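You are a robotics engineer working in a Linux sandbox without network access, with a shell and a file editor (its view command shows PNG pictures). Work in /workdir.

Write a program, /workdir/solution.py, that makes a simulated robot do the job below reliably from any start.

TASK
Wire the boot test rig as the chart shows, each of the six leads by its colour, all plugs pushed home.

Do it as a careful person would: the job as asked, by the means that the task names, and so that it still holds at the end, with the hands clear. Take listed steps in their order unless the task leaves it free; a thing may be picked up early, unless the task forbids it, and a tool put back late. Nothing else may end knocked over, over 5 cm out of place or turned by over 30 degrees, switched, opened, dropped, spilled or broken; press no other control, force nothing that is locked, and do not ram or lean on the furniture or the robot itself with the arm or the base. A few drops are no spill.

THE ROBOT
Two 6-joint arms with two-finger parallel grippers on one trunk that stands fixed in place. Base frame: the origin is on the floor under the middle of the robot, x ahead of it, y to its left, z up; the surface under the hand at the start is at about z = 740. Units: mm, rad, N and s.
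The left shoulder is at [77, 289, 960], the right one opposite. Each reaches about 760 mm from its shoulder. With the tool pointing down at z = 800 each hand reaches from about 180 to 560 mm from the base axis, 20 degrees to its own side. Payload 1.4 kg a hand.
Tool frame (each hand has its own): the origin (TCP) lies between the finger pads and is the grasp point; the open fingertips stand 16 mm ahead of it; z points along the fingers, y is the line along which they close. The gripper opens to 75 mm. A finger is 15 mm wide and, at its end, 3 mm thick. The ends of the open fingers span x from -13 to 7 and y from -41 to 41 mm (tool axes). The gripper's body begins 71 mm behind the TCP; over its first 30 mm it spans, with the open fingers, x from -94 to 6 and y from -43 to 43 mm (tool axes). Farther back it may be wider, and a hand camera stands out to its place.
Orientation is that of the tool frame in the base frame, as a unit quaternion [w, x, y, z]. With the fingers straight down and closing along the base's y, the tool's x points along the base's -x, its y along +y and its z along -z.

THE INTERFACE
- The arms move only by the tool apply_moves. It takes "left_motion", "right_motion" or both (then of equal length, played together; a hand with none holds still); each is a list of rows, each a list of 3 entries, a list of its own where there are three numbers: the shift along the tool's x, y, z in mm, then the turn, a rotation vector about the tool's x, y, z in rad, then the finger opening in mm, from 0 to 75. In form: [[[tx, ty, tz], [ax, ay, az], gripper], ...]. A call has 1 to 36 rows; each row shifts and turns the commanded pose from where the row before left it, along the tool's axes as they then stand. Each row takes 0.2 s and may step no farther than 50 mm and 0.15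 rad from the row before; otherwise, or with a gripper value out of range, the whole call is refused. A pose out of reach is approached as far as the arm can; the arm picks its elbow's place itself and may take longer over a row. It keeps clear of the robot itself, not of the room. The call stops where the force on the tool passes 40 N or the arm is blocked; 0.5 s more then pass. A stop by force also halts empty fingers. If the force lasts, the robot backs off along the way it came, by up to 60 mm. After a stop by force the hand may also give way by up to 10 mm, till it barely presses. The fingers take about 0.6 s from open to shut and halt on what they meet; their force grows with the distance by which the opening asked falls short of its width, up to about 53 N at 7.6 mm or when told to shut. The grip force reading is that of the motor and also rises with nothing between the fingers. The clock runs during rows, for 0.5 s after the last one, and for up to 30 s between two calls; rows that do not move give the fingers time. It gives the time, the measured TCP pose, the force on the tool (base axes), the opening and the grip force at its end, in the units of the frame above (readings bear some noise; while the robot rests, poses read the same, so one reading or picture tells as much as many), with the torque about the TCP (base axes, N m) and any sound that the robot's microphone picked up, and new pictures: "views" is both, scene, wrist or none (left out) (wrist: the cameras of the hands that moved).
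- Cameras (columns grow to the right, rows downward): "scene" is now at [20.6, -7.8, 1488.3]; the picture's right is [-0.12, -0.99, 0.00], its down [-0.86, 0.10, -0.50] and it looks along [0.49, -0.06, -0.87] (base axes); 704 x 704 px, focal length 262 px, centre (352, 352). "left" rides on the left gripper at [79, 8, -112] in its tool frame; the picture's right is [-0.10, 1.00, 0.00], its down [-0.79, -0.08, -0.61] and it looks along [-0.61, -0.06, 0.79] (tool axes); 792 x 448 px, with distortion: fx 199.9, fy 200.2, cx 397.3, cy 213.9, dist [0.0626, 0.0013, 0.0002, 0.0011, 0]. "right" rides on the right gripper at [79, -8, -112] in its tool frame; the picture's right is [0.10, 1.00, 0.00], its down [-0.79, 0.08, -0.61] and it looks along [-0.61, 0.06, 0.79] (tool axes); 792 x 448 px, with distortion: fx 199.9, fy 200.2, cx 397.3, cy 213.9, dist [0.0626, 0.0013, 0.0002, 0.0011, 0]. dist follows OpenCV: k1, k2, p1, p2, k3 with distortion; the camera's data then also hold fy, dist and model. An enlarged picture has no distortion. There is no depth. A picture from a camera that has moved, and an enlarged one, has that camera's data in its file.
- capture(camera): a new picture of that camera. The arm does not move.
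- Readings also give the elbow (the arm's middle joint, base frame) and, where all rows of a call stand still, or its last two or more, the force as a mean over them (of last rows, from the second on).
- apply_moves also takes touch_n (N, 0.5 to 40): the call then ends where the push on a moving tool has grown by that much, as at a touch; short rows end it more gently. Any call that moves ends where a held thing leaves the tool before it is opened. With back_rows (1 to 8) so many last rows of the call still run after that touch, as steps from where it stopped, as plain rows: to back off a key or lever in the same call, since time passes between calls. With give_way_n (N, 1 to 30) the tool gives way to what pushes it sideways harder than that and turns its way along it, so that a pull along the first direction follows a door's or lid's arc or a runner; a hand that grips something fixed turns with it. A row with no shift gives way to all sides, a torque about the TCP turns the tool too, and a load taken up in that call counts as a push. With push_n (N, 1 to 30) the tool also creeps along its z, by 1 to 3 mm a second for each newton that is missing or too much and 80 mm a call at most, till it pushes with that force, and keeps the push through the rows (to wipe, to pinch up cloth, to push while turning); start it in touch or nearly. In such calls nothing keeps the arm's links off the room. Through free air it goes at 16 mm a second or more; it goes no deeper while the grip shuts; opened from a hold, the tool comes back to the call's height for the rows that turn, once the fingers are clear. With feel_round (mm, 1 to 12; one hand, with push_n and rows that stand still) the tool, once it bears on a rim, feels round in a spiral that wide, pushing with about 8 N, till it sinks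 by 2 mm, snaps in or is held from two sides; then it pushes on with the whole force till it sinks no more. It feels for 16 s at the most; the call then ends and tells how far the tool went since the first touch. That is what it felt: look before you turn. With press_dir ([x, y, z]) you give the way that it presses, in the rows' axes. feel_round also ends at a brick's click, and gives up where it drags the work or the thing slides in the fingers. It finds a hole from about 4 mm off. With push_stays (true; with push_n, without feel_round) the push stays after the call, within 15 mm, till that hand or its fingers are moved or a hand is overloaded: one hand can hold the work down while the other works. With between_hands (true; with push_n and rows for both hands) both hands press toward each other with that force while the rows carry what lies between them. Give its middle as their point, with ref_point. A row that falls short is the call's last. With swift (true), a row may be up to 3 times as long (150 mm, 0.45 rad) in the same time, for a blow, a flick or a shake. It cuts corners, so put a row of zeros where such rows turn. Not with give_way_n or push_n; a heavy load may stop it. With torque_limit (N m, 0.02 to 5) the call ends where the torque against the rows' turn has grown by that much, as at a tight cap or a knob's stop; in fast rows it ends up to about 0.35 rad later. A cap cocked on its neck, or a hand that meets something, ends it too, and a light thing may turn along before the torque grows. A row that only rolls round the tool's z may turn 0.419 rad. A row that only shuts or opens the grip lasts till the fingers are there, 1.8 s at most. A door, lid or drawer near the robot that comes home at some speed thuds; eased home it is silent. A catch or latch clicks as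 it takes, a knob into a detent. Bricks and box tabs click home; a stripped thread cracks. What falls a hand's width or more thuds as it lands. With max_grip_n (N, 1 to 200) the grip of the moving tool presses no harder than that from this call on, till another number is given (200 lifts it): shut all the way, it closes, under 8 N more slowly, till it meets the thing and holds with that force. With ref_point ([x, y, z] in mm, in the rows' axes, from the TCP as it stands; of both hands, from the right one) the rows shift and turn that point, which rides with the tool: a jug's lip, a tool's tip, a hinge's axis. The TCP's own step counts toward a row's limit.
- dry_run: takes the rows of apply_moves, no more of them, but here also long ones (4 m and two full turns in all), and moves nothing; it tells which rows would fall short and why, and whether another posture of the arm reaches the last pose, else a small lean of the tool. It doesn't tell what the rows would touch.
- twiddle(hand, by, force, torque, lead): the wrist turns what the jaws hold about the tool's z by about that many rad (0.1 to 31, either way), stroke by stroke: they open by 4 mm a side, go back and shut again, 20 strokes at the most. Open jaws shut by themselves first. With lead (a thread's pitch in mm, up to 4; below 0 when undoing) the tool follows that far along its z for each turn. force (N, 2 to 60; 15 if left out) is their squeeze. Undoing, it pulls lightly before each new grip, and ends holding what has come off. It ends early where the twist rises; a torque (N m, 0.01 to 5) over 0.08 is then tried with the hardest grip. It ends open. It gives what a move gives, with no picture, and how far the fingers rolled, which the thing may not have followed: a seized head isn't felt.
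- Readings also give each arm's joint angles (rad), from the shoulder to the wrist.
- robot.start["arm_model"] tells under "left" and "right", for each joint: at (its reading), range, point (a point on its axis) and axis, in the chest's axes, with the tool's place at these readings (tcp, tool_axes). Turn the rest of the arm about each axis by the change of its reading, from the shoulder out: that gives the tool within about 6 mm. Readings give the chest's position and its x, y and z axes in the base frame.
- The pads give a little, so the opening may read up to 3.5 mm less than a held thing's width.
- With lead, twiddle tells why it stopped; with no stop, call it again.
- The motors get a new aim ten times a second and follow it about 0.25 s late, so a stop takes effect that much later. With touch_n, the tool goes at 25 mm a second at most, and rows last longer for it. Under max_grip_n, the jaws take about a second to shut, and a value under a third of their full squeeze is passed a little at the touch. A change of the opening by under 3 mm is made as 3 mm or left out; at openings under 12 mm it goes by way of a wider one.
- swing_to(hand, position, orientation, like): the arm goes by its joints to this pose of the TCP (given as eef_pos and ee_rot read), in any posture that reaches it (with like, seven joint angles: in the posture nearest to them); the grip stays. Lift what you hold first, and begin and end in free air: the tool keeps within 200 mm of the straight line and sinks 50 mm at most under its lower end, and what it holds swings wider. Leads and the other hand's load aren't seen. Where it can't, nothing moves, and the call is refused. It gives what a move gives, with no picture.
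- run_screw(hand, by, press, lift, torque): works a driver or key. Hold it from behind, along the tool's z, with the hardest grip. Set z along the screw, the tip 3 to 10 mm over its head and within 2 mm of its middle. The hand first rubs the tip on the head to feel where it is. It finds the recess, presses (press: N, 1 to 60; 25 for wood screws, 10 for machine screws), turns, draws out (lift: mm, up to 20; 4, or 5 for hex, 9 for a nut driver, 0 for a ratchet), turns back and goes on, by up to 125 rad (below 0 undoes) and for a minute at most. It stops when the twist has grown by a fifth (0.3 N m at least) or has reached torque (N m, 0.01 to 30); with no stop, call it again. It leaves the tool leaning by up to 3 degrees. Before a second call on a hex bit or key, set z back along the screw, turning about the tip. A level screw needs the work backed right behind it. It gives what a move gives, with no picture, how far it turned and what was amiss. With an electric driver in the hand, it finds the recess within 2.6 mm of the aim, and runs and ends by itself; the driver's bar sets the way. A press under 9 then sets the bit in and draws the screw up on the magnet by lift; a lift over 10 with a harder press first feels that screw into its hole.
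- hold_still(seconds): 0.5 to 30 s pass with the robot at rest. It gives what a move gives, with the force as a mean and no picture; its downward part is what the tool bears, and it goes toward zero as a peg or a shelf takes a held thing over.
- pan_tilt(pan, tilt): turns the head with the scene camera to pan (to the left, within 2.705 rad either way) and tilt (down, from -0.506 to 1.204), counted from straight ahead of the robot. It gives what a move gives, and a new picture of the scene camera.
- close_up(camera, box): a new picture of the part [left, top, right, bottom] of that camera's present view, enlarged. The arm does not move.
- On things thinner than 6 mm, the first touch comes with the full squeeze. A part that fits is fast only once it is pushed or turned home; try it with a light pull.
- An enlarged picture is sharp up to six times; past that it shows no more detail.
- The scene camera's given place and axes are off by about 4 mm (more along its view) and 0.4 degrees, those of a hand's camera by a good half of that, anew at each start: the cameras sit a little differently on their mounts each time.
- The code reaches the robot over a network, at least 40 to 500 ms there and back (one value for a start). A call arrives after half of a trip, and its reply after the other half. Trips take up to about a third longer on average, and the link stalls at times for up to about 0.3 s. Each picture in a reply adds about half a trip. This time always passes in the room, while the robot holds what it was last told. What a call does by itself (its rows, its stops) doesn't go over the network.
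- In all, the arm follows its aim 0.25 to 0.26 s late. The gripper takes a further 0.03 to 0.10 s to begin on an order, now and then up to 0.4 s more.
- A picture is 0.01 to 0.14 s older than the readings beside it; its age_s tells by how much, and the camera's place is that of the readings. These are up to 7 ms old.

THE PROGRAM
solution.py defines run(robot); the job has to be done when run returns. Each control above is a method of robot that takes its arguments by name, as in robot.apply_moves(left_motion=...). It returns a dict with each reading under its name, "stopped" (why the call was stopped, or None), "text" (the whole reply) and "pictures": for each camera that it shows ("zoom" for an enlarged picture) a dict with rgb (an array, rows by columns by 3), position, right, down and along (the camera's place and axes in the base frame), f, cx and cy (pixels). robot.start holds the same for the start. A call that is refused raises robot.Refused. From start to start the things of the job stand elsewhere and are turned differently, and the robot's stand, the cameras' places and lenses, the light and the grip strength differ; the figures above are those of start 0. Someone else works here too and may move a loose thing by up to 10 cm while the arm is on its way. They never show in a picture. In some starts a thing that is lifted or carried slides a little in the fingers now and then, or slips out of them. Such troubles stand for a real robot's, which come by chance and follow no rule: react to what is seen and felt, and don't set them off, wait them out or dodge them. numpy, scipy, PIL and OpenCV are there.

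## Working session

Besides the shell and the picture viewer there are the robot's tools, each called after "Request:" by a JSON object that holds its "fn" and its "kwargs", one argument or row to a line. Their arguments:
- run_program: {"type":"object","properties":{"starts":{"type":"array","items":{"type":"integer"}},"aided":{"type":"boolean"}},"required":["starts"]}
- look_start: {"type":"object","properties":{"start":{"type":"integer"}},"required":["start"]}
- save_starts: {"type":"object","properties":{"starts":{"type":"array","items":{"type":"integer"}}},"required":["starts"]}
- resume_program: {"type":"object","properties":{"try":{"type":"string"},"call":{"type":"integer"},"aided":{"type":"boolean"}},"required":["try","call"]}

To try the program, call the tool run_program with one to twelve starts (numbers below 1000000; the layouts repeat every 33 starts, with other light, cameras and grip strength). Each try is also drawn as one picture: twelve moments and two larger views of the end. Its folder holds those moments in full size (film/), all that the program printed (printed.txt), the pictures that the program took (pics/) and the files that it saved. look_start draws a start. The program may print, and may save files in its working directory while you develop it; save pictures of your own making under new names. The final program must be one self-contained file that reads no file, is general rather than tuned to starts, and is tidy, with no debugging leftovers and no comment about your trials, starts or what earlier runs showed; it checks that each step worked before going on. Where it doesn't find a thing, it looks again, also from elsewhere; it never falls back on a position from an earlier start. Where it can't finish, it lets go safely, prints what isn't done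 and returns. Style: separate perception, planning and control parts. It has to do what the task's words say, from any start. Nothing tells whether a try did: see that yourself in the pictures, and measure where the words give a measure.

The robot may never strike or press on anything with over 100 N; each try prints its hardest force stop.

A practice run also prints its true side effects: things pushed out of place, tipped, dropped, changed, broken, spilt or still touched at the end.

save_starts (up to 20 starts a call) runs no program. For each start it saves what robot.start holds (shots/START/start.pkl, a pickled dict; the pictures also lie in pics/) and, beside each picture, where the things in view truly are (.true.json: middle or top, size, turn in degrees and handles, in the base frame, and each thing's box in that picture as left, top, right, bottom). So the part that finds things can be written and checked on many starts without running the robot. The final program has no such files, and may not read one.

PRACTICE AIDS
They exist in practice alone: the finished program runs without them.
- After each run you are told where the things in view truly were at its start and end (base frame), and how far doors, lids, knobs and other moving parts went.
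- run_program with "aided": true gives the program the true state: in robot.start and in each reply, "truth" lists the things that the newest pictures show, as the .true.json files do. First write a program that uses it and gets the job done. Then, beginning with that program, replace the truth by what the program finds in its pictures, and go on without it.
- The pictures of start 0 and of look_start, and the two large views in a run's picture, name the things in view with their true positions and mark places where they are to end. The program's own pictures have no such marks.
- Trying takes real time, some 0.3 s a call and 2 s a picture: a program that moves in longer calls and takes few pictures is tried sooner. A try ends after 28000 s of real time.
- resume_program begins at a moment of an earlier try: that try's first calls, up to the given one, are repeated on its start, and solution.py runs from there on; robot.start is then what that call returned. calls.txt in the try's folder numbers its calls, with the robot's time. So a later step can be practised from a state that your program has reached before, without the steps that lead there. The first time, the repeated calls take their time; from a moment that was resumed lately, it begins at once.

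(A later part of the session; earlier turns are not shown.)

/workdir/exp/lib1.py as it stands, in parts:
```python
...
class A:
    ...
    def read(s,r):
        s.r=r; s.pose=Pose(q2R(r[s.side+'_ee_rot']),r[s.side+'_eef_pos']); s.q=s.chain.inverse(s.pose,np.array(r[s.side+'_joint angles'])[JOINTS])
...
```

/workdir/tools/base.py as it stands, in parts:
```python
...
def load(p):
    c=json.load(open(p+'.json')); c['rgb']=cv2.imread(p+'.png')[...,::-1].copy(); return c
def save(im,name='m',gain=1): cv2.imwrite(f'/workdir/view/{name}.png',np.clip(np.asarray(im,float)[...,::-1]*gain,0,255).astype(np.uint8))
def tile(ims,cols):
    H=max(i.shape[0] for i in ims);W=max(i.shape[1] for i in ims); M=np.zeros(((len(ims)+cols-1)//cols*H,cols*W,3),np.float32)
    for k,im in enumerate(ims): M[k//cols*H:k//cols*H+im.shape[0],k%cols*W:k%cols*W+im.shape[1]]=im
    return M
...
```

```bash
cd /workdir && cat src/b_view.py src/c_track.py
```

```text
# -------------------------------------------------------------- perception


class View:
    """A picture and the pose of its camera (x right, y down, z along)."""

    def __init__(self, picture, frame=None):
        self.rgb = picture["rgb"]
        axes = np.array([picture["right"], picture["down"], picture["along"]]).T
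        self.reading = Pose(nearest_rotation(axes), picture["position"])
        self.pose = self.reading if frame is None else frame @ self.reading
        self.focal = np.array([picture["f"], picture.get("fy", picture["f"])])
        self.centre = np.array([picture["cx"], picture["cy"]]) - 0.5
        self.dist = np.array(picture.get("dist", np.zeros(5)), float)
        self.size = np.array(self.rgb.shape[1::-1])

    def _distort(self, xy):
        k1, k2, p1, p2, k3 = self.dist
        x, y = xy[..., 0], xy[..., 1]
        r = np.minimum(x * x + y * y, 25.0)
        gain = 1 + r * (k1 + r * (k2 + r * k3))
        return np.stack([x * gain + 2 * p1 * x * y + p2 * (r + 2 * x * x),
                         y * gain + p1 * (r + 2 * y * y) + 2 * p2 * x * y], -1)

    def project(self, points, pose=None):
        pose = pose or self.pose
        local = (np.asarray(points, float) - pose.p) @ pose.R
        xy = local[..., :2] / np.maximum(local[..., 2:], 1e-3)
        return (self._distort(xy) if self.dist.any() else xy) * self.focal + self.centre

    def local_rays(self, pixels):
        seen = (np.asarray(pixels, float) - self.centre) / self.focal
        xy = seen
        for _ in range(12 if self.dist.any() else 0):
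            xy = xy + 0.7 * (seen - self._distort(xy))
        return np.concatenate([xy, np.ones_like(xy[..., :1])], -1)

    def on_plane(self, pixels, axis, level):
        """Where the rays of these pixels meet the plane `axis` = level."""
        rays = self.local_rays(pixels) @ self.pose.R.T
        reach = (level - self.pose.p[axis]) / rays[..., axis]
        return self.pose.p + rays * reach[..., None]

    def shows(self, pixels, margin=1.0):
        return ((pixels >= margin) & (pixels <= self.size - 1 - margin)).all(-1)

    def sample(self, points, image=None):
        """The colours at these points, and which of them are in the picture."""
        pixels = self.project(points)
        return lookup(self.rgb if image is None else image, pixels), self.shows(pixels)


def lookup(image, pixels):
    grid = np.clip(pixels, -1e4, 1e4).astype(np.float32)
    return cv2.remap(image.astype(np.float32, copy=False), grid[..., 0], grid[..., 1],
                     cv2.INTER_LINEAR, borderMode=cv2.BORDER_REPLICATE)


def blur(image, sigma):
    return cv2.GaussianBlur(image.astype(np.float32, copy=False), (0, 0), sigma)


def grey(rgb):
    return rgb.astype(np.float32, copy=False) @ np.float32([0.35, 0.45, 0.2])


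def sheet(origin, down, right, rows, columns):
    """A grid of points that starts at the origin, with these steps."""
    i, j = np.mgrid[:rows, :columns]
    return np.array(origin, float) + i[..., None] * np.array(down) + j[..., None] * np.array(right)


def peak(score):
    """The column, the row (between pixels) and the value of the highest score."""
    row, column = np.unravel_index(np.argmax(score), score.shape)
    place = np.array([column, row], float)
    if 0 < row < score.shape[0] - 1 and 0 < column < score.shape[1] - 1:
        near = score[row - 1:row + 2, column - 1:column + 2].astype(float)
        slope = np.array([near[1, 2] - near[1, 0], near[2, 1] - near[0, 1]]) / 2
        mixed = (near[2, 2] + near[0, 0] - near[0, 2] - near[2, 0]) / 4
        bend = np.array([[near[1, 2] + near[1, 0] - 2 * near[1, 1], mixed],
                         [mixed, near[2, 1] + near[0, 1] - 2 * near[1, 1]]])
        if np.linalg.det(bend) > 1e-12:
            place -= np.clip(np.linalg.solve(bend, slope), -1, 1)
    return place, float(score[row, column])


def fit_camera(view, points, pixels, start, slack, noise):
    """The camera pose that shows the points at these pixels.

    `slack` is how far (mm, rad) it may well be from `start`.
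    """
    weight = 1 / np.repeat(slack, 3)

    def misfit(x):
        error = view.project(points, start.moved(x[:3], x[3:])) - pixels
        return np.r_[error.ravel() / noise, x * weight]

    x = least_squares(misfit, start.to(view.pose), loss="soft_l1", x_scale=1 / weight).x
    return start.moved(x[:3], x[3:])


def hues(rgb):
    log = np.log(rgb.astype(np.float32) + 20)
    return np.dstack([log[..., 0] - log[..., 1], log[..., 2] - log[..., 1]])


def find_rig(view):
    """The rig's rough pose in the base frame, by the colours of its boxes."""
    step = 3.0
    template = np.full((67, 270, 3), (128, 134, 142), np.float32)
    for right, left, paint in BOXES:
        template[10:57, round((405 - left) / step):round((405 - right) / step)] = paint
    template = hues(blur(template, 1.0))
    best = (0.5, None)
    for yaw in np.radians(np.arange(-15, 15.1, 0.75)):
        frame = Pose(turn(EZ * yaw), (0, 0, TABLE_Z))
        grid = frame.apply(sheet((830, 720, BOX_HEIGHT), -step * EX, -step * EY, 185, 480))
        seen = hues(view.sample(grid)[0])
        (column, row), score = peak(cv2.matchTemplate(seen, template, cv2.TM_CCOEFF_NORMED))
        if score > best[0]:
            back = 830 - step * (row + 9.5)
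            best = (score, Pose(frame.R, frame.apply((back - BOX_DEPTH, 720 - step * (column + 134.5), 0))))
    return best[1]


def find_disc(view, place, reach):
    """The middle of a socket's disc near this place, and how clearly it shows."""
    step = 0.4
    inner = round((SOCKET_RADIUS + 3) / step)
    half = inner + round(reach / step)
    corner = place + (EY + EZ) * half * step
    patch, inside = view.sample(sheet(corner, -step * EZ, -step * EY, 2 * half + 1, 2 * half + 1))
    if not inside.all():
        return place, 0.0
    offset = np.hypot(*np.mgrid[-inner:inner + 1, -inner:inner + 1]) * step - SOCKET_RADIUS
    outside, within = (np.exp(-((offset - side) / 0.7) ** 2) for side in (1, -1))
    rim = (outside / outside.sum() - within / within.sum()).astype(np.float32)
    log = np.log(patch + 15)
    contrast = [cv2.matchTemplate(np.ascontiguousarray(log[..., c]), rim, cv2.TM_CCORR) for c in range(3)]
    (column, row), score = peak(np.maximum(np.max(contrast, 0), 0))
    return corner - step * ((column + inner) * EY + (row + inner) * EZ), score


def fit_rig(views, rough):
    """The rig's pose as the head camera reads it, from its sockets; or None."""
    start = rough.inv() @ views[0].reading
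    camera = start
    for reach in (9.0, 3.0):
        places, rays = [], []
        for view in views:
            view.pose = camera
            for name in SOCKETS:
                found, score = find_disc(view, socket_place(name), reach)
                if score > 0.25:
                    places.append(socket_place(name))
                    rays.append(found)
        if len({place[1] for place in places}) < 6:
            return None
        first = views[0]
        pixels = first.project(np.array(rays))
        camera = fit_camera(first, np.array(places), pixels, start, (15.0, 0.012), 0.5)
        error = np.linalg.norm(first.project(np.array(places), camera) - pixels, axis=1)
    for view in views:
        view.pose = camera
    return views[0].reading @ camera.inv() if np.median(error) < 1.5 else None


class RigMap:
    """The rig's faces as the head camera sees them; a hand camera finds its own pose by them."""

    STEP = 0.5
    PATCH = 9

    def __init__(self, views):
        step = self.STEP
        front = sheet((0, 390, BOX_HEIGHT), -step * EZ, -step * EY, round(BOX_HEIGHT / step) + 1, round(780 / step))
        top = sheet((BOX_DEPTH, 390, BOX_HEIGHT), -step * EX, -step * EY, round(BOX_DEPTH / step), round(780 / step))
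        self.faces = self._paint(views, np.vstack([top, front]))
        self.rays = {}

    @staticmethod
    def _paint(views, grid):
        colours = np.zeros(grid.shape, np.float32)
        known = np.zeros(grid.shape[:2], bool)
        for view in views:
            seen, inside = view.sample(grid)
            colours[inside] = seen[inside]
            known |= inside
        x, y, z = np.moveaxis(grid, -1, 0)
        flat = np.zeros_like(known)
        for right, left, _ in BOXES:
            flat |= (y > right + 3) & (y < left - 3)
        flat &= np.where(x > 0, (x > 3) & (x < BOX_DEPTH - 3), (z > 4) & (z < BOX_HEIGHT - 2.5))
        flat &= ~((x > 38) & (y > -200) & (y < -40))
        return np.dstack([grey(colours), flat & known])

    def _places(self, pose, rays):
        """Where the rays meet the rig's front or top."""
        rays = rays @ pose.R.T.astype(rays.dtype)
        front = -pose.p[0] / np.maximum(rays[..., 0], 1e-6)
        top = (BOX_HEIGHT - pose.p[2]) / np.minimum(rays[..., 2], -1e-6)
        on_front = pose.p[2] + front * rays[..., 2] < BOX_HEIGHT
        return pose.p + rays * np.where(on_front, front, top)[..., None], on_front

    def _render(self, view):
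        """What the camera should show of the faces, and where that holds."""
        key = (*view.focal, *view.centre)
        if key not in self.rays:
            fine = np.stack(np.meshgrid(*[(np.arange(2 * n) - 0.5) / 2 for n in view.size]), -1)
            self.rays[key] = view.local_rays(fine).astype(np.float32)
        places, on_front = self._places(view.pose, self.rays[key])
        rows = np.where(on_front, BOX_DEPTH + BOX_HEIGHT - places[..., 2], BOX_DEPTH - places[..., 0])
        fine = lookup(self.faces, np.dstack([390 - places[..., 1], rows]) / self.STEP)
        image = cv2.resize(fine, tuple(int(n) for n in view.size), interpolation=cv2.INTER_AREA)
        return image[..., 0], image[..., 1] > 0.99

    def _matches(self, view, hidden, reach):
        """Points of the rig and the pixels at which the picture shows them."""
        half = self.PATCH
        drawn, valid = self._render(view)
        valid &= ~hidden
        drawn, seen = blur(drawn, 0.8), blur(grey(view.rgb), 0.6)
        inner = cv2.erode(valid.astype(np.uint8), np.ones((3, 3), np.uint8)).astype(np.float32)
        gx, gy = (cv2.Sobel(np.log(drawn + 15), cv2.CV_32F, *order) * inner for order in ((1, 0), (0, 1)))
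        xx, yy, xy, cover = (cv2.blur(a, (2 * half + 1,) * 2) for a in (gx * gx, gy * gy, gx * gy, inner))
        texture = ((xx + yy) / 2 - np.hypot((xx - yy) / 2, xy)) * (cover > 0.35) * inner
        points, pixels = [], []
        while len(points) < 150 and texture.max() > 0.01:
            row, column = np.unravel_index(np.argmax(texture), texture.shape)
            cv2.circle(texture, (int(column), int(row)), half + 1, 0, -1)
            if not view.shows(np.array([column, row]), half + 1):
                continue
            top, left = max(row - half - reach, 0), max(column - half - reach, 0)
            window = seen[top:row + half + reach + 1, left:column + half + reach + 1]
            box = np.s_[row - half:row + half + 1, column - half:column + half + 1]
            score = cv2.matchTemplate(window, drawn[box], cv2.TM_CCOEFF_NORMED, mask=inner[box])
            place, best = peak(np.nan_to_num(score, posinf=0, neginf=0))
            if best > (0.7 if reach > 6 else 0.8):
                points.append((column, row))
                pixels.append(place + (left + half, top + half))
        if not points:
            return np.zeros((0, 3)), np.zeros((0, 2))
        return self._places(view.pose, view.local_rays(points))[0], np.array(pixels)

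    @staticmethod
    def _consensus(view, points, pixels):
        """The matches that agree on one small move of the camera."""
        here = view.project(points)
        scale = np.repeat([10.0, 0.06], 3)
        slopes = np.stack([view.project(points, view.pose.moved(*np.split(0.01 * step, 2))) - here
                           for step in np.diag(scale)], -1) / 0.01
        chance = np.random.default_rng(0)
        best = np.zeros(len(points), bool)
        for _ in range(100):
            agree = chance.choice(len(points), 3, replace=False)
            for _ in range(3):
                a, b = slopes[agree].reshape(-1, 6), (pixels - here)[agree].ravel()
                move = np.linalg.solve(a.T @ a + 0.5 * np.eye(6), a.T @ b)
                agree = np.linalg.norm(slopes @ move - (pixels - here), axis=1) < 2.0
            if agree.sum() > best.sum():
                best = agree
        return best

    def locate(self, view, hidden, sure=False):
        """Corrects the view's pose; False, with the pose unchanged, if the rig doesn't show."""
        start = view.pose
        for reach in (10, 3) if sure else (32, 6, 3):
            points, pixels = self._matches(view, hidden, reach)
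            agree = self._consensus(view, points, pixels) if len(points) >= 8 else []
            if np.sum(agree) < 8:
                view.pose = start
                return False
            view.pose = fit_camera(view, points[agree], pixels[agree], start, (8.0, 0.05), 0.3)
        return True
```

```bash
cd /workdir && cat src/d1_survey.py src/e_arm.py src/f_eyes.py
```

```text
@dataclass(eq=False)
class Plug:
    """A plug that lies on the table."""
    lead: Lead
    pose: Pose
    score: float


def tint_over_table(log, known):
    """The log colours less those of the bare table nearby."""
    bare = known
    for reach, limit in ((25.0, 0.3), (12.0, 0.15), (8.0, 0.12), (6.0, 0.0)):
        weight = bare + 1e-3 * known + 1e-9
        table = blur(log * weight[..., None], reach) / blur(weight, reach)[..., None]
        tint = (log - table) * known[..., None]
        bare = known & ~ndimage.binary_dilation(np.abs(tint).max(-1) > limit, iterations=2)
    return tint


def colour_shares(tint):
    """For each lead, how much each pixel (log of colour over the table's) is of that lead."""
    light = tint.mean(-1)
    chroma = tint - light[..., None]
    strength = np.linalg.norm(chroma, axis=-1)
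    plain = np.clip((0.3 - strength) / 0.12, 0, 1)
    shares = {}
    for lead in LEADS:
        own = np.float32(lead.tint)
        size = np.linalg.norm(own - own.mean())
        if size > 0.3:
            along = chroma @ (own - own.mean()) / size
            pure = np.clip((along / (strength + 1e-3) - 0.72) / 0.15, 0, 1)
            shares[lead] = pure * np.clip((along / size - 0.2) / 0.5, 0, 1)
        elif own.mean() > 0:
            shares[lead] = plain * np.clip((light - 0.05) / 0.12, 0, 1)
        else:
            shares[lead] = plain * np.clip((-light - 0.27) / 0.25, 0, 1)
    return shares


class Survey:
    """The table in front of the rig as seen from above, a pixel to the mm."""

    LEVEL = 6.0
    CORNER = np.array([50.0, TABLE_LEFT + 10, LEVEL])

    def __init__(self, views):
        grid = sheet(self.CORNER, -EX, -EY, round(60 - TABLE_FRONT), round(TABLE_LEFT - TABLE_RIGHT + 20))
        x, y = grid[..., 0], grid[..., 1]
        rgb, known = np.zeros(grid.shape, np.float32), np.zeros(x.shape, bool)
        for view in views:
            colours, inside = view.sample(grid)
            rgb[inside] = colours[inside]
            known |= inside
        known &= (x > TABLE_FRONT + 2) & (y > TABLE_RIGHT + 2) & (y < TABLE_LEFT - 2)
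        known &= (x < -7) | (np.abs(y) > 392 + np.maximum(x, 0) * 0.6)
        tint = tint_over_table(np.log(blur(rgb, 0.6) + 8), known)
        self.views = views
        self.shares = colour_shares(tint)
        self.plugs = [plug for lead in LEADS for plug in self._find(lead)]

    def pixels(self, points):
        return (self.CORNER - points)[..., 1::-1]

    def share(self, lead, points):
        return lookup(self.shares[lead], self.pixels(points))

    @staticmethod
    def _template(shape):
        """Weights, round the middle of the body, that are above zero where the lead's colour should be."""
        x, y = np.mgrid[40:-41:-1, 40:-41:-1]
        y, half, side = np.abs(y), shape.body / 2, shape.width / 2
        body = (np.abs(x) < half) & (y < side)
        tail = (x <= -half) & (x > -half - shape.boot - 8) & (y < 2.5)
        around = (np.abs(x) < half + 7) & (y < side + 4) & ~body & ((y > 3.5) | (x > 0))
        ahead = (x > half + shape.pin) & (x < half + shape.pin + 10) & (y < 3.5)
        parts = ((body, 0.8), (tail, 0.2), (around, -0.8), (ahead, -0.15))
        return sum(part * weight / part.sum() for part, weight in parts).astype(np.float32)

    def _find(self, lead):
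        """The plugs of this lead, by the thick places of its colour."""
        shape, share = lead.shape, np.pad(self.shares[lead], 50)
        template = self._template(shape)
        angles = np.arange(0, 360, 4.0)
        turned = [cv2.warpAffine(template, cv2.getRotationMatrix2D((40, 40), angle, 1), (81, 81)) for angle in angles]
        thick, plugs = blur(share, 4.0), []
        while thick.max() > 0.42 and len(plugs) < 5:
            row, column = np.unravel_index(np.argmax(thick), thick.shape)
            cv2.circle(thick, (int(column), int(row)), 12, 0, -1)
            window = share[row - 50:row + 51, column - 50:column + 51]
            peaks = [peak(cv2.matchTemplate(window, weights, cv2.TM_CCORR)) for weights in turned]
            best = int(np.argmax([score for _, score in peaks]))
            (across, down), score = peaks[best]
            middle = self.CORNER - (row + down - 60, column + across - 60, self.LEVEL - shape.height / 2)
            axes = turn(EZ * math.radians(angles[best]))
            plugs.append(Plug(lead, Pose(axes, middle + axes @ EX * shape.body / 2), score))
        found = []
        for plug in sorted(plugs, key=lambda plug: -plug.score):
            apart = all(np.linalg.norm(plug.pose.apply(-14 * EX) - other.pose.apply(-14 * EX)) > 11 for other in found)
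            if plug.score > 0.45 and apart:
                found.append(plug)
        return found[:2]

# ----------------------------------------------------------------- control

JOINTS = [0, 1, 3, 4, 5, 6]


class Chain:
    """Forward and inverse kinematics of one arm, in the base frame."""

    def __init__(self, model, chest):
        self.zero = np.array(model["at"])[JOINTS]
        self.limits = np.array(model["range"])[JOINTS]
        self.points = chest.apply(np.array(model["point"])[JOINTS])
        self.axes = unit(np.array(model["axis"])[JOINTS]) @ chest.R.T
        self.tool = chest @ Pose(nearest_rotation(np.array(model["tool_axes"]).T), model["tcp"])

    def frames(self, q):
        """The tool's pose, and a point on each joint's axis with that axis."""
        link, points, axes = Pose(), [], []
        for point, axis, rotation in zip(self.points, self.axes, turn(self.axes * (q - self.zero)[:, None])):
            points.append(link.apply(point))
            axes.append(link.R @ axis)
            link = link @ Pose(rotation, point - rotation @ point)
        return link @ self.tool, np.array(points), np.array(axes)

    def forward(self, q):
        return self.frames(q)[0]

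    def jacobian(self, q):
        pose, points, axes = self.frames(q)
        return pose, np.vstack([np.cross(axes, pose.p - points).T, axes.T])

    def inverse(self, target, q):
        """The joint angles near q that give this pose, or None."""
        for _ in range(40):
            pose, jacobian = self.jacobian(q)
            step = np.linalg.lstsq(jacobian, pose.to(target), rcond=None)[0]
            size = np.abs(step).max()
            q = q + step * min(1.0, 0.4 / max(size, 1e-9))
            if size < 1e-6:
                return q
        return None

    def margin(self, q):
        """How far the joints are from their limits and the elbow from being straight."""
        return min((q - self.limits[:, 0]).min(), (self.limits[:, 1] - q).min(), q[2] - 0.45)



class Halted(Exception):
    """A move was stopped, or cannot be made."""


def hand_axes(yaw, tilt):
    """Fingers down, leaning forward by `tilt`, the hand facing along `yaw`."""
    return turn(EZ * yaw) @ turn(-EY * tilt) @ np.diag([-1.0, 1.0, -1.0])


class Arm:
    """One arm, steered by its joints.

    The joints are soft and stick, so each aim leads its joint by the slack of
    the way it goes. Poses are true ones, in the rig frame: the error of the
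    readings comes from the hand camera.
    """

    STIFFNESS = np.array([80.0, 80.0, 80.0, 10.0, 10.0, 10.0]) * 1000
    SLACK = np.array([6.0, 23.0, 11.0, 14.0, 11.0, 11.0]) / 1000
    RUN_UP = np.array([14.0, 14.0, 20.0, 24.0, 20.0, 16.0]) / 1000
    PLAY = np.array([2.5, 0.0, 0.0, 0.0, 0.0, 0.0]) / 1000
    FLEX = np.array([0.12, 0.055, 0.02, 0.08, 0.1, 0.1])

    def __init__(self, robot, side):
        start = robot.start
        chest = Pose(nearest_rotation(np.array(start["chest axes"]).T), start["chest position"])
        self.robot, self.side = robot, side
        self.chain = Chain(start["arm_model"][side], chest)
        self.rig = Pose()
        self.error = np.zeros(6)
        self.slack = np.array([-self.SLACK, self.SLACK])
        self._read(start)
        self.aim = self.q
        self.opening = min(self.width, 75.0)

    def _read(self, reply):
        w, x, y, z = reply[self.side + "_ee_rot"]
        self.reading = Pose(Rotation.from_quat([x, y, z, w]).as_matrix(), reply[self.side + "_eef_pos"])
        joints = np.array(reply[self.side + "_joint angles"])[JOINTS]
        exact = self.chain.inverse(self.reading, joints)
        self.q = joints if exact is None else exact
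        self.width = reply[self.side + "_width"]
        self.reply = reply

    def _give(self, lead):
        """How far the links stay behind the motors when the aim leads by this much."""
        return self.PLAY * np.tanh(lead / 0.002) + self.FLEX * lead

    @property
    def joints(self):
        return self.q + self.error - self._give(self.aim - self.q)

    @property
    def pose(self):
        return self.rig.inv() @ self.chain.forward(self.joints)

    def seen_at(self, pose):
        """Takes this as the hand's true pose."""
        joints = self.chain.inverse(self.rig @ pose, self.joints)
        if joints is not None:
            self.error += joints - self.joints

    def solve(self, pose, near=None):
        joints = self.chain.inverse(self.rig @ pose, self.joints if near is None else near)
        if joints is None:
            raise Halted("out of reach")
        return joints

    def _aim_for(self, joints, way, torque=0.0):
        lead = np.where(way > 0, self.slack[1], self.slack[0])
        lead = np.where(way == 0, self.slack.mean(0), lead) + torque / self.STIFFNESS
        return joints - self.error + self._give(lead) + lead

    def _play(self, aims, rest, picture=False):
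        """Runs through these aims, a row each where the step allows, and rests."""
        rows, last, here = [], self.aim, self.chain.forward(self.aim)
        for aim in aims:
            step = here.to(self.chain.forward(aim))
            parts = math.ceil(max(np.linalg.norm(step[:3]) / 44, np.linalg.norm(step[3:]) / 0.13, 1))
            for part in np.linspace(last, aim, parts + 1)[1:]:
                there = self.chain.forward(part)
                step = here.inv() @ there
                rows.append([step.p.tolist(), turn_of(step.R).tolist(), self.opening])
                here = there
            last = aim
        rows += [[[0, 0, 0], [0, 0, 0], self.opening]] * rest
        sounds = ""
        for first in range(0, len(rows), 36):
            views = {"views": "wrist"} if picture and first + 36 >= len(rows) else {}
            self._read(self.robot.apply_moves(**{self.side + "_motion": rows[first:first + 36]}, **views))
            sounds += "".join(line for line in self.reply["text"].splitlines() if line.startswith("heard"))
            if self.reply["stopped"]:
                self.aim = self.q
                raise Halted(self.reply["stopped"])
        self.aim = last
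        return sounds

    def _learn(self, way, rate):
        """Takes the lead that is left over as the slack of the way each joint went."""
        for joint in np.flatnonzero(way):
            slack = self.slack[int(way[joint] > 0)]
            slack[joint] += rate * (self.aim[joint] - self.q[joint] - slack[joint])

    def path(self, poses, step):
        """The joints along straight lines through these poses, `step` mm apart."""
        path, here = [self.joints], self.pose
        for there in poses:
            move = here.to(there)
            count = math.ceil(max(np.linalg.norm(move[:3]) / step, np.linalg.norm(move[3:]) * 330 / step, 1))
            for share in np.linspace(0, 1, count + 1)[1:]:
                path.append(self.solve(here.moved(share * move[:3], share * move[3:]), path[-1]))
            here = there

    def move(self, *poses, step=40.0, rest=3, picture=False):
        """Goes along straight lines through these poses."""
        path = self.path(poses, step)
        way, turned, aims = np.sign(self.aim - self.q - self.slack.mean(0)), path[0].copy(), []
        for before, joints in zip(path, path[1:]):
            back = (joints - before) * way < -0.0003
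            way, turned = np.where(back, -way, way), np.where(back, before, turned)
            aims.append(self._aim_for(joints, way))
        self._play(aims, rest, picture)
        if rest >= 3:
            self._learn(way * (np.abs(path[-1] - turned) > self.RUN_UP), 0.5)

    def _way_along(self, goal, lead_in):
        """The joints at the goal, and how far each travels over the lead-in."""
        end = self.solve(goal)
        travel = end - self.solve(goal.moved(-lead_in), end)
        return end, np.where(travel < -0.002, -1, 1) * np.maximum(np.abs(travel), self.RUN_UP)

    def ease_in(self, goal, lead_in, picture=False, learn=True):
        """Backs off and comes up to the goal with every joint sliding, which repeats to a fraction of a mm."""
        end, travel = self._way_along(goal, lead_in)
        way, start = np.sign(travel), end - travel
        aims = [self._aim_for(start, np.sign(start - self.joints))] * 2
        aims += [self._aim_for(start + share * travel, way) for share in (0.1, 0.4, 0.65, 0.85, 1.0)]
        self._play(aims, 3, picture)
        if learn:
            self._learn(way, 1.0)

    def push(self, goal, lead_in, point, force, rows=3, picture=False):
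        """Holds the hand at the goal, pressing along the lead-in at this point of the tool; gives the sounds."""
        end, travel = self._way_along(goal, lead_in)
        pose, jacobian = self.chain.jacobian(end)
        force = self.rig.R @ unit(lead_in) * force
        torque = jacobian.T @ np.r_[force, np.cross(pose.R @ point, force)]
        aim = self._aim_for(end, np.sign(travel), torque)
        return self._play(np.linspace(self.aim, aim, rows + 1)[1:], 3, picture)

    def relax(self, rows=4):
        """Stays where it is and presses on nothing."""
        aim = self._aim_for(self.joints, np.zeros(6))
        self._play(np.linspace(self.aim, aim, rows + 1)[1:], 1)

    def grip(self, opening, picture=False):
        self.opening = float(opening)
        self._play([], 3, picture)

    def zero_aim(self):
        """Gives the present aim anew as an absolute pose, as rows only tell steps."""
        pose = self.chain.forward(self.aim)
        x, y, z, w = Rotation.from_matrix(pose.R).as_quat()
        like = np.insert(self.aim, 2, 0.0).tolist()
        self._read(self.robot.swing_to(hand=self.side, position=pose.p.tolist(), orientation=[w, x, y, z], like=like))


def enlarge(robot, camera, view, points):
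    """A new, enlarged picture of the part of this view that holds the points."""
    pixels = view.project(points)
    low, high = pixels.min(0), pixels.max(0)
    size = np.clip(high - low, [view.size[0] / 6, 40], view.size)
    low = np.clip((low + high - size) / 2, 0, view.size - size)
    box = [int(n) for n in (*low, *(low + size))]
    picture = robot.close_up(camera=camera, box=box)["pictures"]["zoom"]
    return View(picture, view.pose @ view.reading.inv())


def corners(xs, ys, zs):
    return np.array([(x, y, z) for x in xs for y in ys for z in zs], float)


class Head:
    """The head camera, which stays still once it has found the rig."""

    def __init__(self, robot):
        self.robot = robot
        self.view = self.rig = self.rig_map = None

    def find_rig(self):
        """Looks for the rig, from several angles if need be; False if it isn't seen."""
        for pan, tilt in ((0.0, 1.05), (0.3, 0.95), (-0.3, 0.95), (0.0, 0.8)):
            self.robot.pan_tilt(pan=pan, tilt=tilt)
            self.view = View(self.robot.capture(camera="scene")["pictures"]["scene"])
            rough = find_rig(self.view)
            if rough is None:
                continue
            self.view.pose = rough.inv() @ self.view.reading
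            views = [self.zoom(corners((-15, BOX_DEPTH), (y - 115, y + 115), (0, BOX_HEIGHT)))
                     for y in (-290, -97, 97, 290)]
            found = fit_rig(views, rough)
            if found is not None:
                self.view.pose = views[0].pose
                self.rig = Pose(turn(EZ * found.yaw), (*found.p[:2], TABLE_Z))
                self.rig_map = RigMap(views)
                return True
        return False

    def zoom(self, points):
        return enlarge(self.robot, "scene", self.view, points)

    def table_views(self):
        return [self.zoom(corners((TABLE_FRONT, 50), ys, (0,)))
                for ys in ((TABLE_RIGHT, 15), (-15, TABLE_LEFT))]
```

```bash
cd /workdir && cat exp/dev.py exp/e10.py tools/base.py tools/t16.py
```

```text
import pickle
np.set_printoptions(precision=2,suppress=True,linewidth=200)
LOG=[]
def keep(tag,**kw): LOG.append(dict(kw,tag=tag))
def keepview(tag,v,**kw): keep(tag,view=dict(vars(v),pose=(v.pose.R,v.pose.p),reading=(v.reading.R,v.reading.p)),**kw)
def dump(): pickle.dump(LOG,open('log.pkl','wb'))
def parkpose(a): return a.rig.inv()@Pose(hand_axes(0,0.35),[360,300 if a.side=='left' else -300,1080])
def run(robot):
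    arms=[Arm(robot,s) for s in('left','right')]
    for a in arms:
        a.move(parkpose(a)); print(a.pose.p,(a.aim-a.q)*1000,a.slack*1000); a.zero_aim(); print(a.pose.p,(a.aim-a.q)*1000, a.reply['time_s'])
    h=Head(robot); print(h.find_rig(),h.rig.p,h.rig.yaw); keepview('scene',h.view,rig=(h.rig.R,h.rig.p),faces=h.rig_map.faces)
    for v in h.table_views(): keepview('table',v)
    dump()
import pickle,sys,time,json,glob,os
exec(''.join(open(f).read() for f in sorted(glob.glob('/workdir/src/*.py'))))
np.set_printoptions(precision=2,suppress=True,linewidth=200)
def load(p):
    c=json.load(open(p+'.json')); c['rgb']=cv2.imread(p+'.png')[...,::-1].copy(); return c
def save(im,name='m',gain=1): cv2.imwrite(f'/workdir/view/{name}.png',np.clip(np.asarray(im,float)[...,::-1]*gain,0,255).astype(np.uint8))
def tile(ims,cols):
    H=max(i.shape[0] for i in ims);W=max(i.shape[1] for i in ims); M=np.zeros(((len(ims)+cols-1)//cols*H,cols*W,3),np.float32)
    for k,im in enumerate(ims): M[k//cols*H:k//cols*H+im.shape[0],k%cols*W:k%cols*W+im.shape[1]]=im
    return M
def mkview(d):
    v=View.__new__(View); v.__dict__.update(d['view']); v.pose=Pose(*v.pose); v.reading=Pose(*v.reading); return v
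def log(run): return pickle.load(open(f'/workdir/runs/{run}/log.pkl','rb'))
def truth(s):
    seen={}
    for c in('scene','left','right'):
        for t in json.load(open(f'/workdir/shots/{s}/pics/000_{c}.true.json'))['things']:
            if 'plug' in t['name']: seen[tuple(t['centre'])]=t
    return list(seen.values())
S12=[0, 6, 10, 14, 15, 18, 21, 22, 25, 28, 29, 30]
exec(open('tools/base.py').read())
ims=[]; errs=[]
COL=dict(red=(255,0,0),black=(0,0,0),yellow=(255,255,0),white=(255,255,255),blue=(0,0,255),green=(0,200,0))
def drawsurvey(S):
    im=np.full((*S.shares[LEADS[0]].shape,3),128,np.float32)
    for l in LEADS: im+=S.shares[l][...,None]*(np.float32(COL[l.name])-128)
    for p in S.plugs:
        a,b=[tuple(int(round(n)) for n in S.pixels(p.pose.apply([x,0,0]))) for x in(0,p.lead.shape.pin)]
        cv2.line(im,a,b,(255,0,255),2); cv2.putText(im,f'{p.score:.2f}',(a[0]+8,a[1]),0,0.4,(0,255,255),1)
    return im
if __name__=='__main__':
  for s in S12:
    L=log(f'014_start{s}'); F=Pose(*L[0]['rig']); vs=[mkview(d) for d in L if d['tag']=='table']
    t=time.time(); S=Survey(vs); t=time.time()-t
    e=[]
    for p in truth(s):
        P=F.inv().apply(p['centre']); h=math.radians(p['yaw']+90)-F.yaw
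        q=min(S.plugs,key=lambda q:np.linalg.norm(q.pose.p-P)); sh=q.lead.shape
        e.append([*(q.pose.apply([(sh.pin-sh.body-sh.boot)/2,0,0])-P)[:2],math.degrees(wrap(q.pose.yaw-h))])
    e=np.array(e); print(s,len(S.plugs),round(t,1),min(p.score for p in S.plugs),e.mean(0),np.abs(e-np.median(e,0)).max(0))
    ims.append(cv2.resize(drawsurvey(S),None,fx=0.85,fy=0.85,interpolation=cv2.INTER_AREA))
  save(tile(ims[4:],2))
```

```bash
cd /workdir && python tools/t16.py; ls runs/012_start0 runs/012_start0/pics | head -60; cat exp/e8.py | head -80; cat shots/0/pics/000_scene.true.json | head -c 2500
```

```text
0 12 2.2 0.6833419799804688 [ 0.4   0.12 -0.03] [1.04 1.82 2.  ]
6 12 2.1 0.764036238193512 [ 1.34 -5.52 -0.21] [1.02 1.55 2.  ]
10 12 2.1 0.7168689370155334 [ 1.29  3.35 -0.42] [2.63 2.09 3.  ]
14 12 2.2 0.6942781805992126 [ 6.13 -2.76  0.23] [1.86 3.12 3.  ]
15 12 2.1 0.6986727714538574 [ 6.97  1.81 -0.84] [3.09 2.79 5.  ]
18 12 2.2 0.6925833821296692 [ 6.85  3.81 -0.82] [2.25 2.56 2.  ]
21 12 2.2 0.7310342192649841 [ 8.97 10.82  0.34] [1.82 2.19 1.5 ]
22 12 2.2 0.6409142017364502 [10.32 -2.94  0.58] [3.9  2.79 2.  ]
25 12 2.2 0.7453246116638184 [-0.41 -1.15 -0.18] [2.6  1.89 4.5 ]
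28 12 2.3 0.6222004294395447 [ -2.91   2.96 -15.43] [ 28.44  11.5  164.5 ]
29 12 2.2 0.6916258335113525 [ 6.62 -4.45 -0.27] [2.61 1.17 3.  ]
30 12 2.2 0.7013826370239258 [2.26 0.06 0.07] [2.2  0.71 4.  ]
runs/012_start0:
calls.txt
film
film.png
log.pkl
pics
printed.txt
solution.py

runs/012_start0/pics:
043_zoom.json
043_zoom.png
048_right.json
048_right.png
052_right.json
052_right.png
056_right.json
056_right.png
060_right.json
060_right.png
064_right.json
064_right.png
065_zoom.json
065_zoom.png
068_right.json
068_right.png
069_zoom.json
069_zoom.png
074_right.json
074_right.png
075_zoom.json
075_zoom.png
081_right.json
081_right.png
082_zoom.json
082_zoom.png
088_right.json
088_right.png
089_zoom.json
089_zoom.png
def run(robot):
    a,b=restore(robot,'009_start0')
    print(a.chain.limits.T)
    pin=np.array([-24.5,-1.25,25.8]); S=socket_place('boot IN+'); R=ori(0,30)
    def at(x,y=0,z=0): return Pose(R,S+[x,y,z]-R@pin)
    goto(a,at(-8)); v=look(a,'x-8'); print('pin',true(a).apply(pin))
    for i in range(4):
        goto(a,at(-3),tol=0.4,n=2); v=look(a,'x-3'); e=true(a).apply(pin)-S; print('pin',e,(a.aq-a.q)*1000)
        if np.linalg.norm(e[1:])<0.7: break
    zoom(a,v,S-[10,0,0],132,'x-3')
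    ex=W['F'].R@EX
    a.nudge(toread(a,at(1))); print('pin',true(a).apply(pin)-S,(a.aq-a.q)*1000)
    v=look(a,'x1'); zoom(a,v,S-[10,0,0],132,'x1'); print('pin',true(a).apply(pin)-S)
    lag0=a.aq-a.q
    for F in (1,2,4,6,8,10,12,15,18,21):
        x=(true(a).apply(pin)-S)[0]
        goal=a.chain.inverse(toread(a,at(x+1)),a.q)
        r=jline(a,goal+lag0+Jat(a,pin)[:3].T@ex*F/1000/KP,still=3); show(a,F); print('     pin',true(a).apply(pin)-S,r['right_mean force'])
        if F in (4,10,21): 
            v=look(a,'F'); zoom(a,v,S-[10,0,0],132,'F'); print('   pin',true(a).apply(pin)-S,plugs(LOG[-2]))
        if r['stopped']: break
    pickle.dump(LOG,open('log.pkl','wb'))
{"time_s": 0.0, "things": [{"name": "red lead", "centre": [319.0, 253.0, 744.0], "corners": [[289.0, 213.0, 743.0], [394.0, 251.0, 746.0], [372.0, 305.0, 746.0], [268.0, 262.0, 745.0]], "top_z": 746.0, "box": [235, 377, 267, 417]}, {"name": "red plug", "centre": [395.0, 315.0, 746.0], "size": [14.0, 12.0, 54.0], "yaw": -68.0, "tilt": 90, "foot_top_z": [740.0, 752.0], "box": [230, 371, 237, 385]}, {"name": "red plug", "centre": [417.0, 259.0, 746.0], "size": [14.0, 12.0, 54.0], "yaw": -70.0, "tilt": 90, "foot_top_z": [740.0, 752.0]}, {"name": "black lead", "centre": [295.0, 204.0, 743.0], "corners": [[348.0, 151.0, 746.0], [370.0, 206.0, 747.0], [262.0, 242.0, 742.0], [243.0, 199.0, 742.0]], "top_z": 747.0, "box": [254, 382, 287, 426]}, {"name": "black plug", "centre": [394.0, 197.0, 746.0], "size": [14.0, 12.0, 54.0], "yaw": -110.0, "tilt": 88, "foot_top_z": [740.0, 753.0], "box": [268, 367, 275, 382]}, {"name": "black plug", "centre": [372.0, 142.0, 746.0], "size": [14.0, 12.0, 54.0], "yaw": -112.0, "tilt": 90, "foot_top_z": [740.0, 752.0], "box": [286, 371, 294, 387]}, {"name": "yellow lead", "centre":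 [337.0, 38.0, 742.0], "corners": [[402.0, 1.0, 746.0], [408.0, 60.0, 746.0], [296.0, 69.0, 742.0], [287.0, 22.0, 742.0]], "top_z": 746.0, "box": [313, 365, 336, 404]}, {"name": "yellow plug", "centre": [433.0, 58.0, 746.0], "size": [14.0, 12.0, 54.0], "yaw": -96.0, "tilt": 90, "foot_top_z": [740.0, 752.0], "box": [314, 351, 319, 366]}, {"name": "yellow plug", "centre": [427.0, -2.0, 746.0], "size": [14.0, 12.0, 54.0], "yaw": -96.0, "tilt": 90, "foot_top_z": [740.0, 752.0], "box": [333, 351, 338, 366]}, {"name": "white lead", "centre": [336.0, -83.0, 742.0], "corners": [[287.0, -108.0, 742.0], [406.0, -108.0, 746.0], [402.0, -48.0, 746.0], [289.0, -63.0, 742.0]], "top_z": 746.0, "box": [350, 361, 378, 400]}, {"name": "white plug", "centre": [424.0, -46.0, 746.0], "size": [14.0, 12.0, 48.0], "yaw": -86.0, "tilt": 90, "foot_top_z": [740.0, 752.0], "box": [346, 351, 352, 364]}, {"name": "white plug", "centre": [428.0, -106.0, 746.0], "size": [14.0, 12.0, 48.0], "yaw": -86.0, "tilt": 90, "foot_top_z": [740.0, 752.0], "box": [365, 348, 370, 361]}, {"name": "blue lead", "centre": [270.0, -268.0, 742.0], "corners": [[228.0, -301.0, 742.0], [343.0, -286.0, 744.0], [333.0, -227.0, 744.0], [222.0, -253.0, 742.0]], "top_z": 744.0, "box": [410, 373, 445, 415]}, {"name": "blue plug", "centre": [354.0, -223.0, 744.0], "size": [16.0, 9.0, 47.0], "yaw": -80.0, "tilt": 90, 
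```

View /workdir/view/m.png

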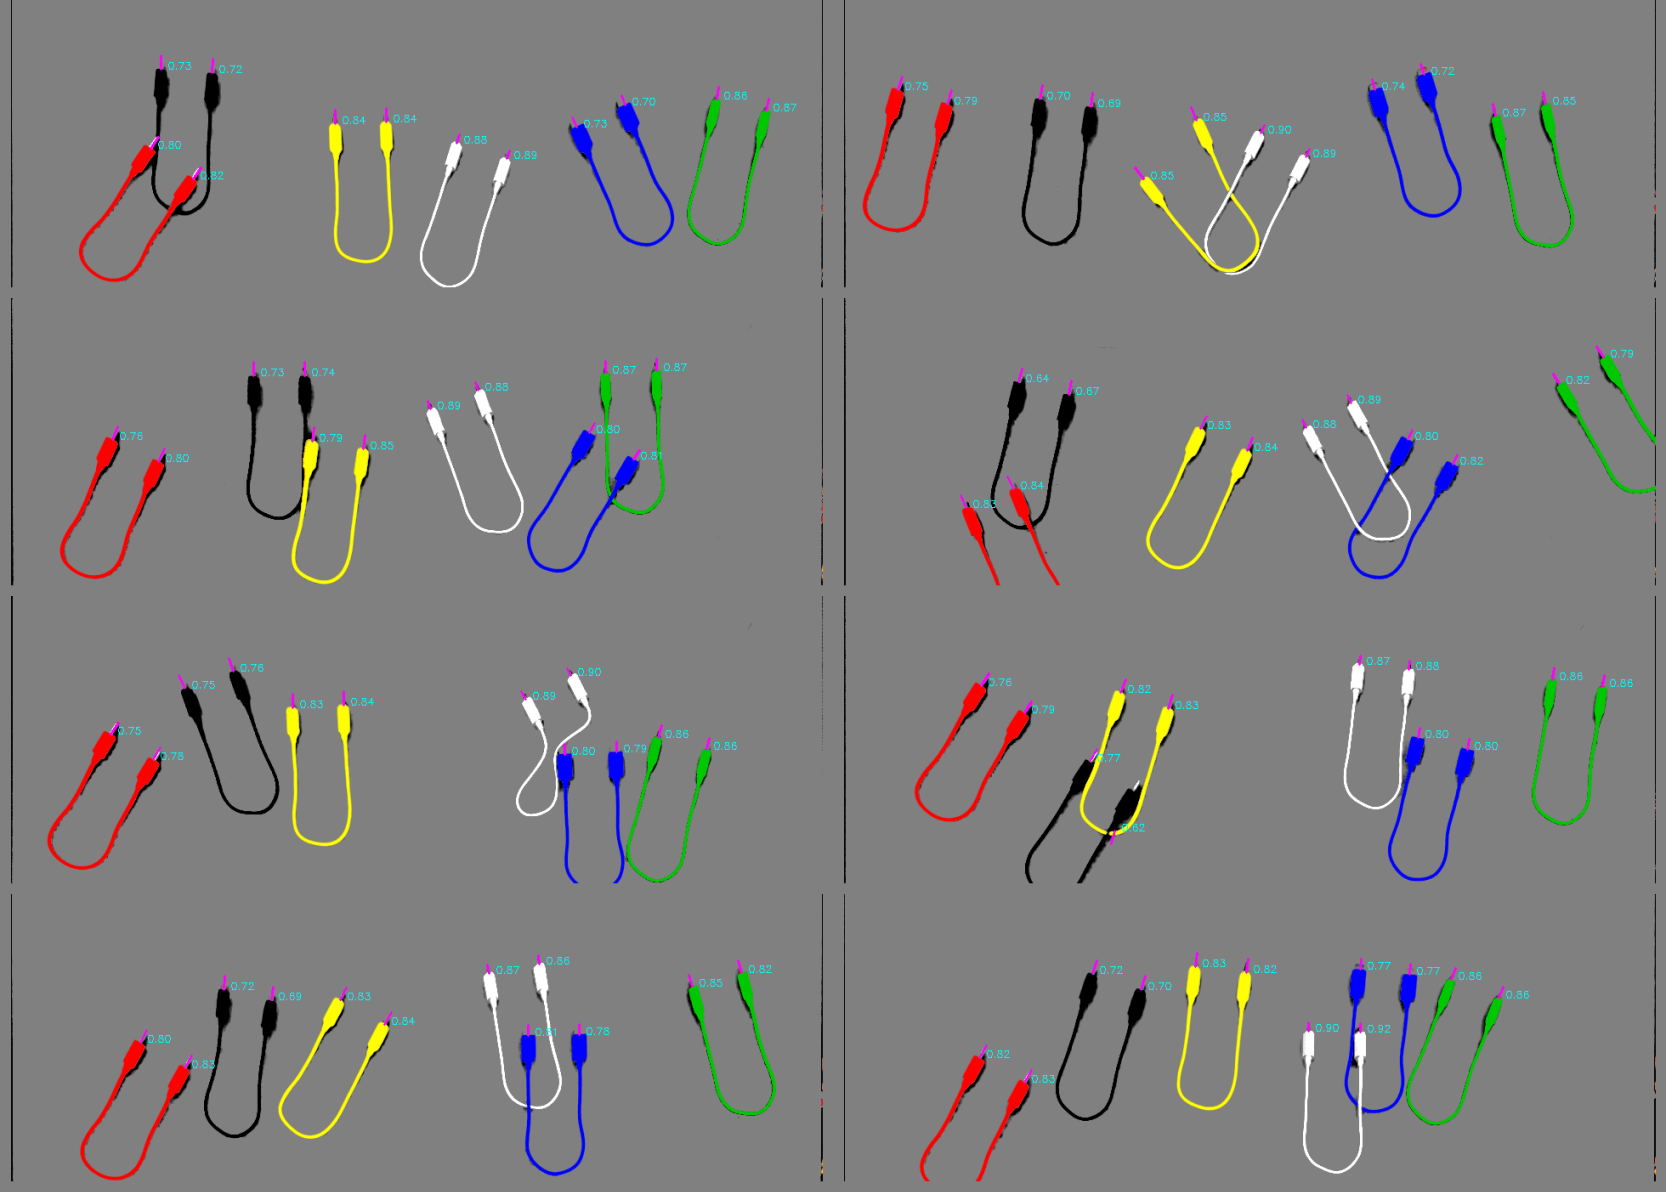

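```bash
cd /workdir && cat > tools/t17.py <<'EOF'
exec(open('tools/base.py').read())
a=load('runs/012_start0/pics/064_right'); b=load('runs/012_start0/pics/065_zoom'); c=load('runs/012_start0/pics/089_zoom')
print(a['rgb'].shape,b['rgb'].shape,{k:v for k,v in b.items() if k!='rgb'})
save(tile([a['rgb'],b['rgb'],c['rgb']],3))
EOF
python tools/t17.py; cat runs/012_start0/calls.txt | tail -8 | cut -c1-200
```

```text
(448, 792, 3) (447, 792, 3) {'position': [329.2, 14.5, 845.2], 'right': [-0.0522, 0.9986, -0.0138], 'down': [0.3198, 0.0299, 0.947], 'along': [0.9461, 0.0449, -0.321], 'f': 1208.1, 'cx': 415.9, 'cy': 282.8, 'age_s': 0.049}
62 110.3 s capture
63 113.2 s close_up
64 115.5 s apply_moves
65 117.7 s apply_moves
66 119.8 s apply_moves
67 122.0 s apply_moves
68 122.5 s capture
69 125.1 s close_up
```

View /workdir/view/m.png

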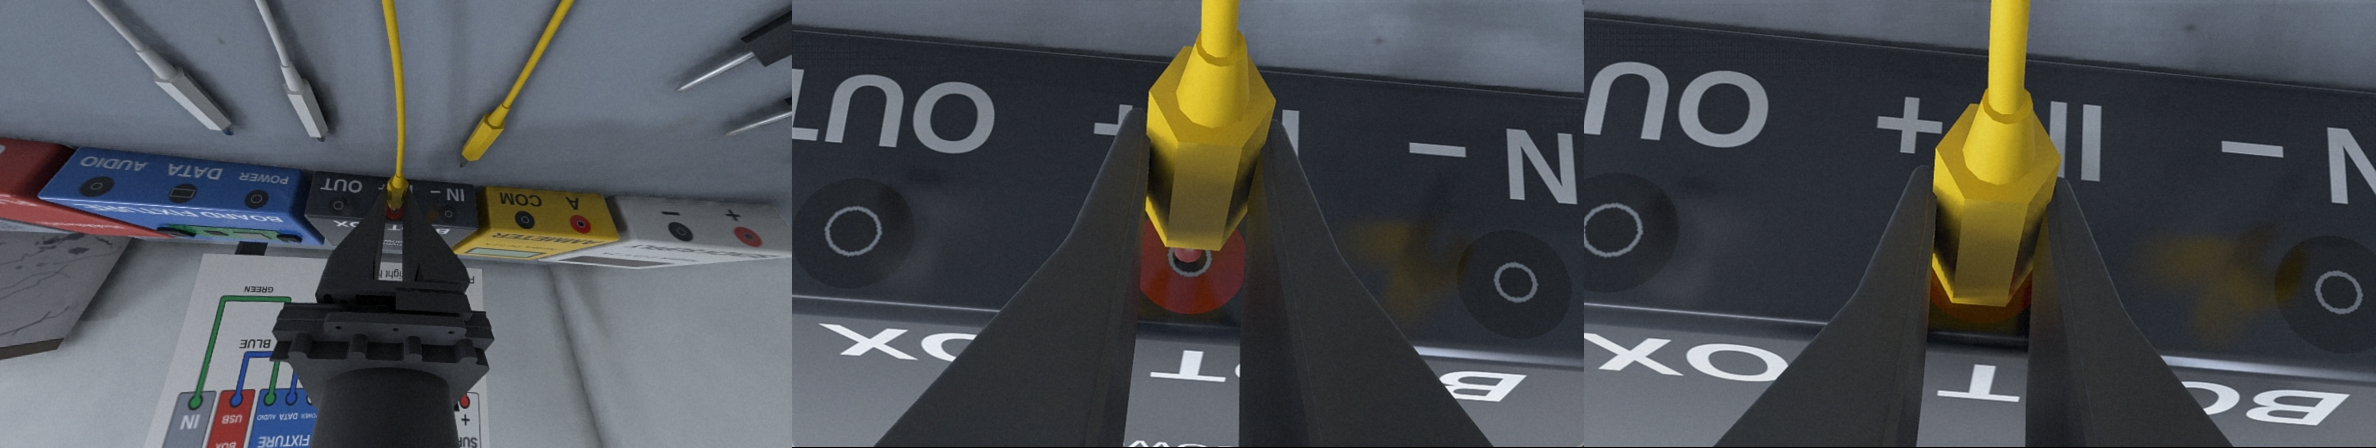

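```bash
cd /workdir && python - <<'EOF'
import pickle
s=pickle.load(open('shots/0/start.pkl','rb'))
for k,v in s.items():
    if k=='pictures': print({c:{a:b for a,b in p.items() if a!='rgb'} for c,p in v.items()})
    elif k not in('text','arm_model'): print(k,v)
print(s['arm_model']['left'])
EOF
cat exp/lib2.py | head -120
```

```text
stopped None
time_s 0.0
left_eef_pos [312.2, 111.0, 963.9]
left_ee_rot [-0.001, 0.008, 1.0, -0.004]
left_wrist_force [-0.1, -0.1, 0.4]
left_torque [0.01, 0.02, 0.02]
left_width 74.9
left_finger_force 0.1
left_joint angles [0.565, 0.304, 0.0, 1.539, 1.297, 1.562, 0.55]
left_elbow [143.9, 247.2, 1212.0]
right_eef_pos [299.0, -147.2, 962.6]
right_ee_rot [-0.002, -0.004, 1.0, 0.004]
right_wrist_force [-0.4, -0.1, -0.7]
right_torque [0.0, 0.01, 0.01]
right_width 74.9
right_finger_force 0.1
right_joint angles [0.492, 0.192, 0.0, 1.684, 1.265, 1.562, 0.485]
right_elbow [122.0, -266.9, 1218.9]
chest position [0.0, -0.0, 960.0]
chest axes [[1.0, -0.0004, 0.0], [0.0004, 1.0, 0.0], [0.0, 0.0, 1.0]]
head pan, tilt [-0.117, 1.051]
{'scene': {'position': array([  20.6,   -7.8, 1488.3]), 'right': array([-0.1166, -0.9932,  0.    ]), 'down': array([-0.8618,  0.1012, -0.497 ]), 'along': array([ 0.4936, -0.058 , -0.8678]), 'f': 262.5, 'cx': 352.0, 'cy': 352.0, 'age_s': 0.023}, 'right': {'position': array([ 221.5, -156.9, 1075.7]), 'right': array([-0.105 ,  0.9945,  0.0064]), 'down': array([0.7884, 0.0794, 0.61  ]), 'along': array([ 0.6061,  0.0691, -0.7924]), 'f': 199.9, 'cx': 397.3, 'cy': 213.9, 'fy': 200.2, 'dist': array([0.0626, 0.0013, 0.0002, 0.0011, 0.    ]), 'model': 'radial', 'age_s': 0.049}, 'left': {'position': array([ 232.2,  121.5, 1075.4]), 'right': array([ 0.112 ,  0.9937, -0.0101]), 'down': array([ 0.7865, -0.0825,  0.6121]), 'along': array([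 0.6073, -0.0764, -0.7907]), 'f': 199.9, 'cx': 397.3, 'cy': 213.9, 'fy': 200.2, 'dist': array([0.0626, 0.0013, 0.0002, 0.0011, 0.    ]), 'model': 'radial', 'age_s': 0.038}}
{'at': [0.56514, 0.30299, 0.0, 1.53921, 1.29643, 1.56207, 0.55048], 'range': [[-2.58309, 3.01942], [-1.53589, 2.05949], [0.0, 0.0], [0.03491, 3.05433], [-1.53589, 1.53589], [0.03491, 3.10669], [-2.05949, 2.05949]], 'point': [[60.0, 300.0, -40.9], [76.9, 289.3, 0.0], [76.9, 289.3, 0.0], [143.4, 247.1, 252.0], [356.3, 112.1, 244.1], [389.9, 90.8, 170.2], [356.4, 111.6, 134.8]], 'axis': [[0.0, 0.0, -1.0], [0.5356, 0.8445, 0.0], [0.0, 0.0, 0.0], [0.5356, 0.8445, 0.0], [0.5356, 0.8445, 0.0], [0.8445, -0.5356, 0.003], [0.0021, 0.009, 1.0]], 'slides': [False, False, False, False, False, False, False], 'tcp': [312.2, 111.1, 3.9], 'tool_axes': [[-0.9999, 0.0148, 0.002], [0.0148, 0.9999, -0.009], [-0.0021, -0.009, -1.0]]}
def restore(robot,run):
    faces,R,p,arms=pickle.load(open(f'/workdir/runs/{run}/state.pkl','rb'))
    M=RigMap.__new__(RigMap); M.faces=faces; W['M']=M; W['F']=Pose(R,p); out=[]
    st=pickle.load(open('/workdir/shots/0/start.pkl','rb'))
    r=robot.hold_still(seconds=0.5); robot.start=dict(st,**{k:v for k,v in r.items()})
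    robot.start['arm_model']=st['arm_model']
    for side,(aR,ap,off,lag,g) in zip(('right','left'),arms):
        a=A(robot,side); a.aim=Pose(aR,ap); a.off=off; a.lag=lag; a.g=g; a.aq=a.chain.inverse(a.aim,a.q); out.append(a)
    return out
def plugs(r): return [(t['centre'],t['yaw'],t['tilt']) for t in r.get('truth') or [] if t['name']=='yellow plug']
KP=np.array([80,80,80,10,10,10.])
def jline(a,aq,n=3,**kw):
    a0=a.aq
    return a.send([a.chain.forward(a0+(aq-a0)*k/n) for k in range(1,n+1)],**kw)
def Jat(a,pt):
    P,J=a.chain.jacobian(a.q+a.off); r=P.R@pt; J=J.copy(); J[:3]+=np.cross(J[3:].T,r).T; return J
```

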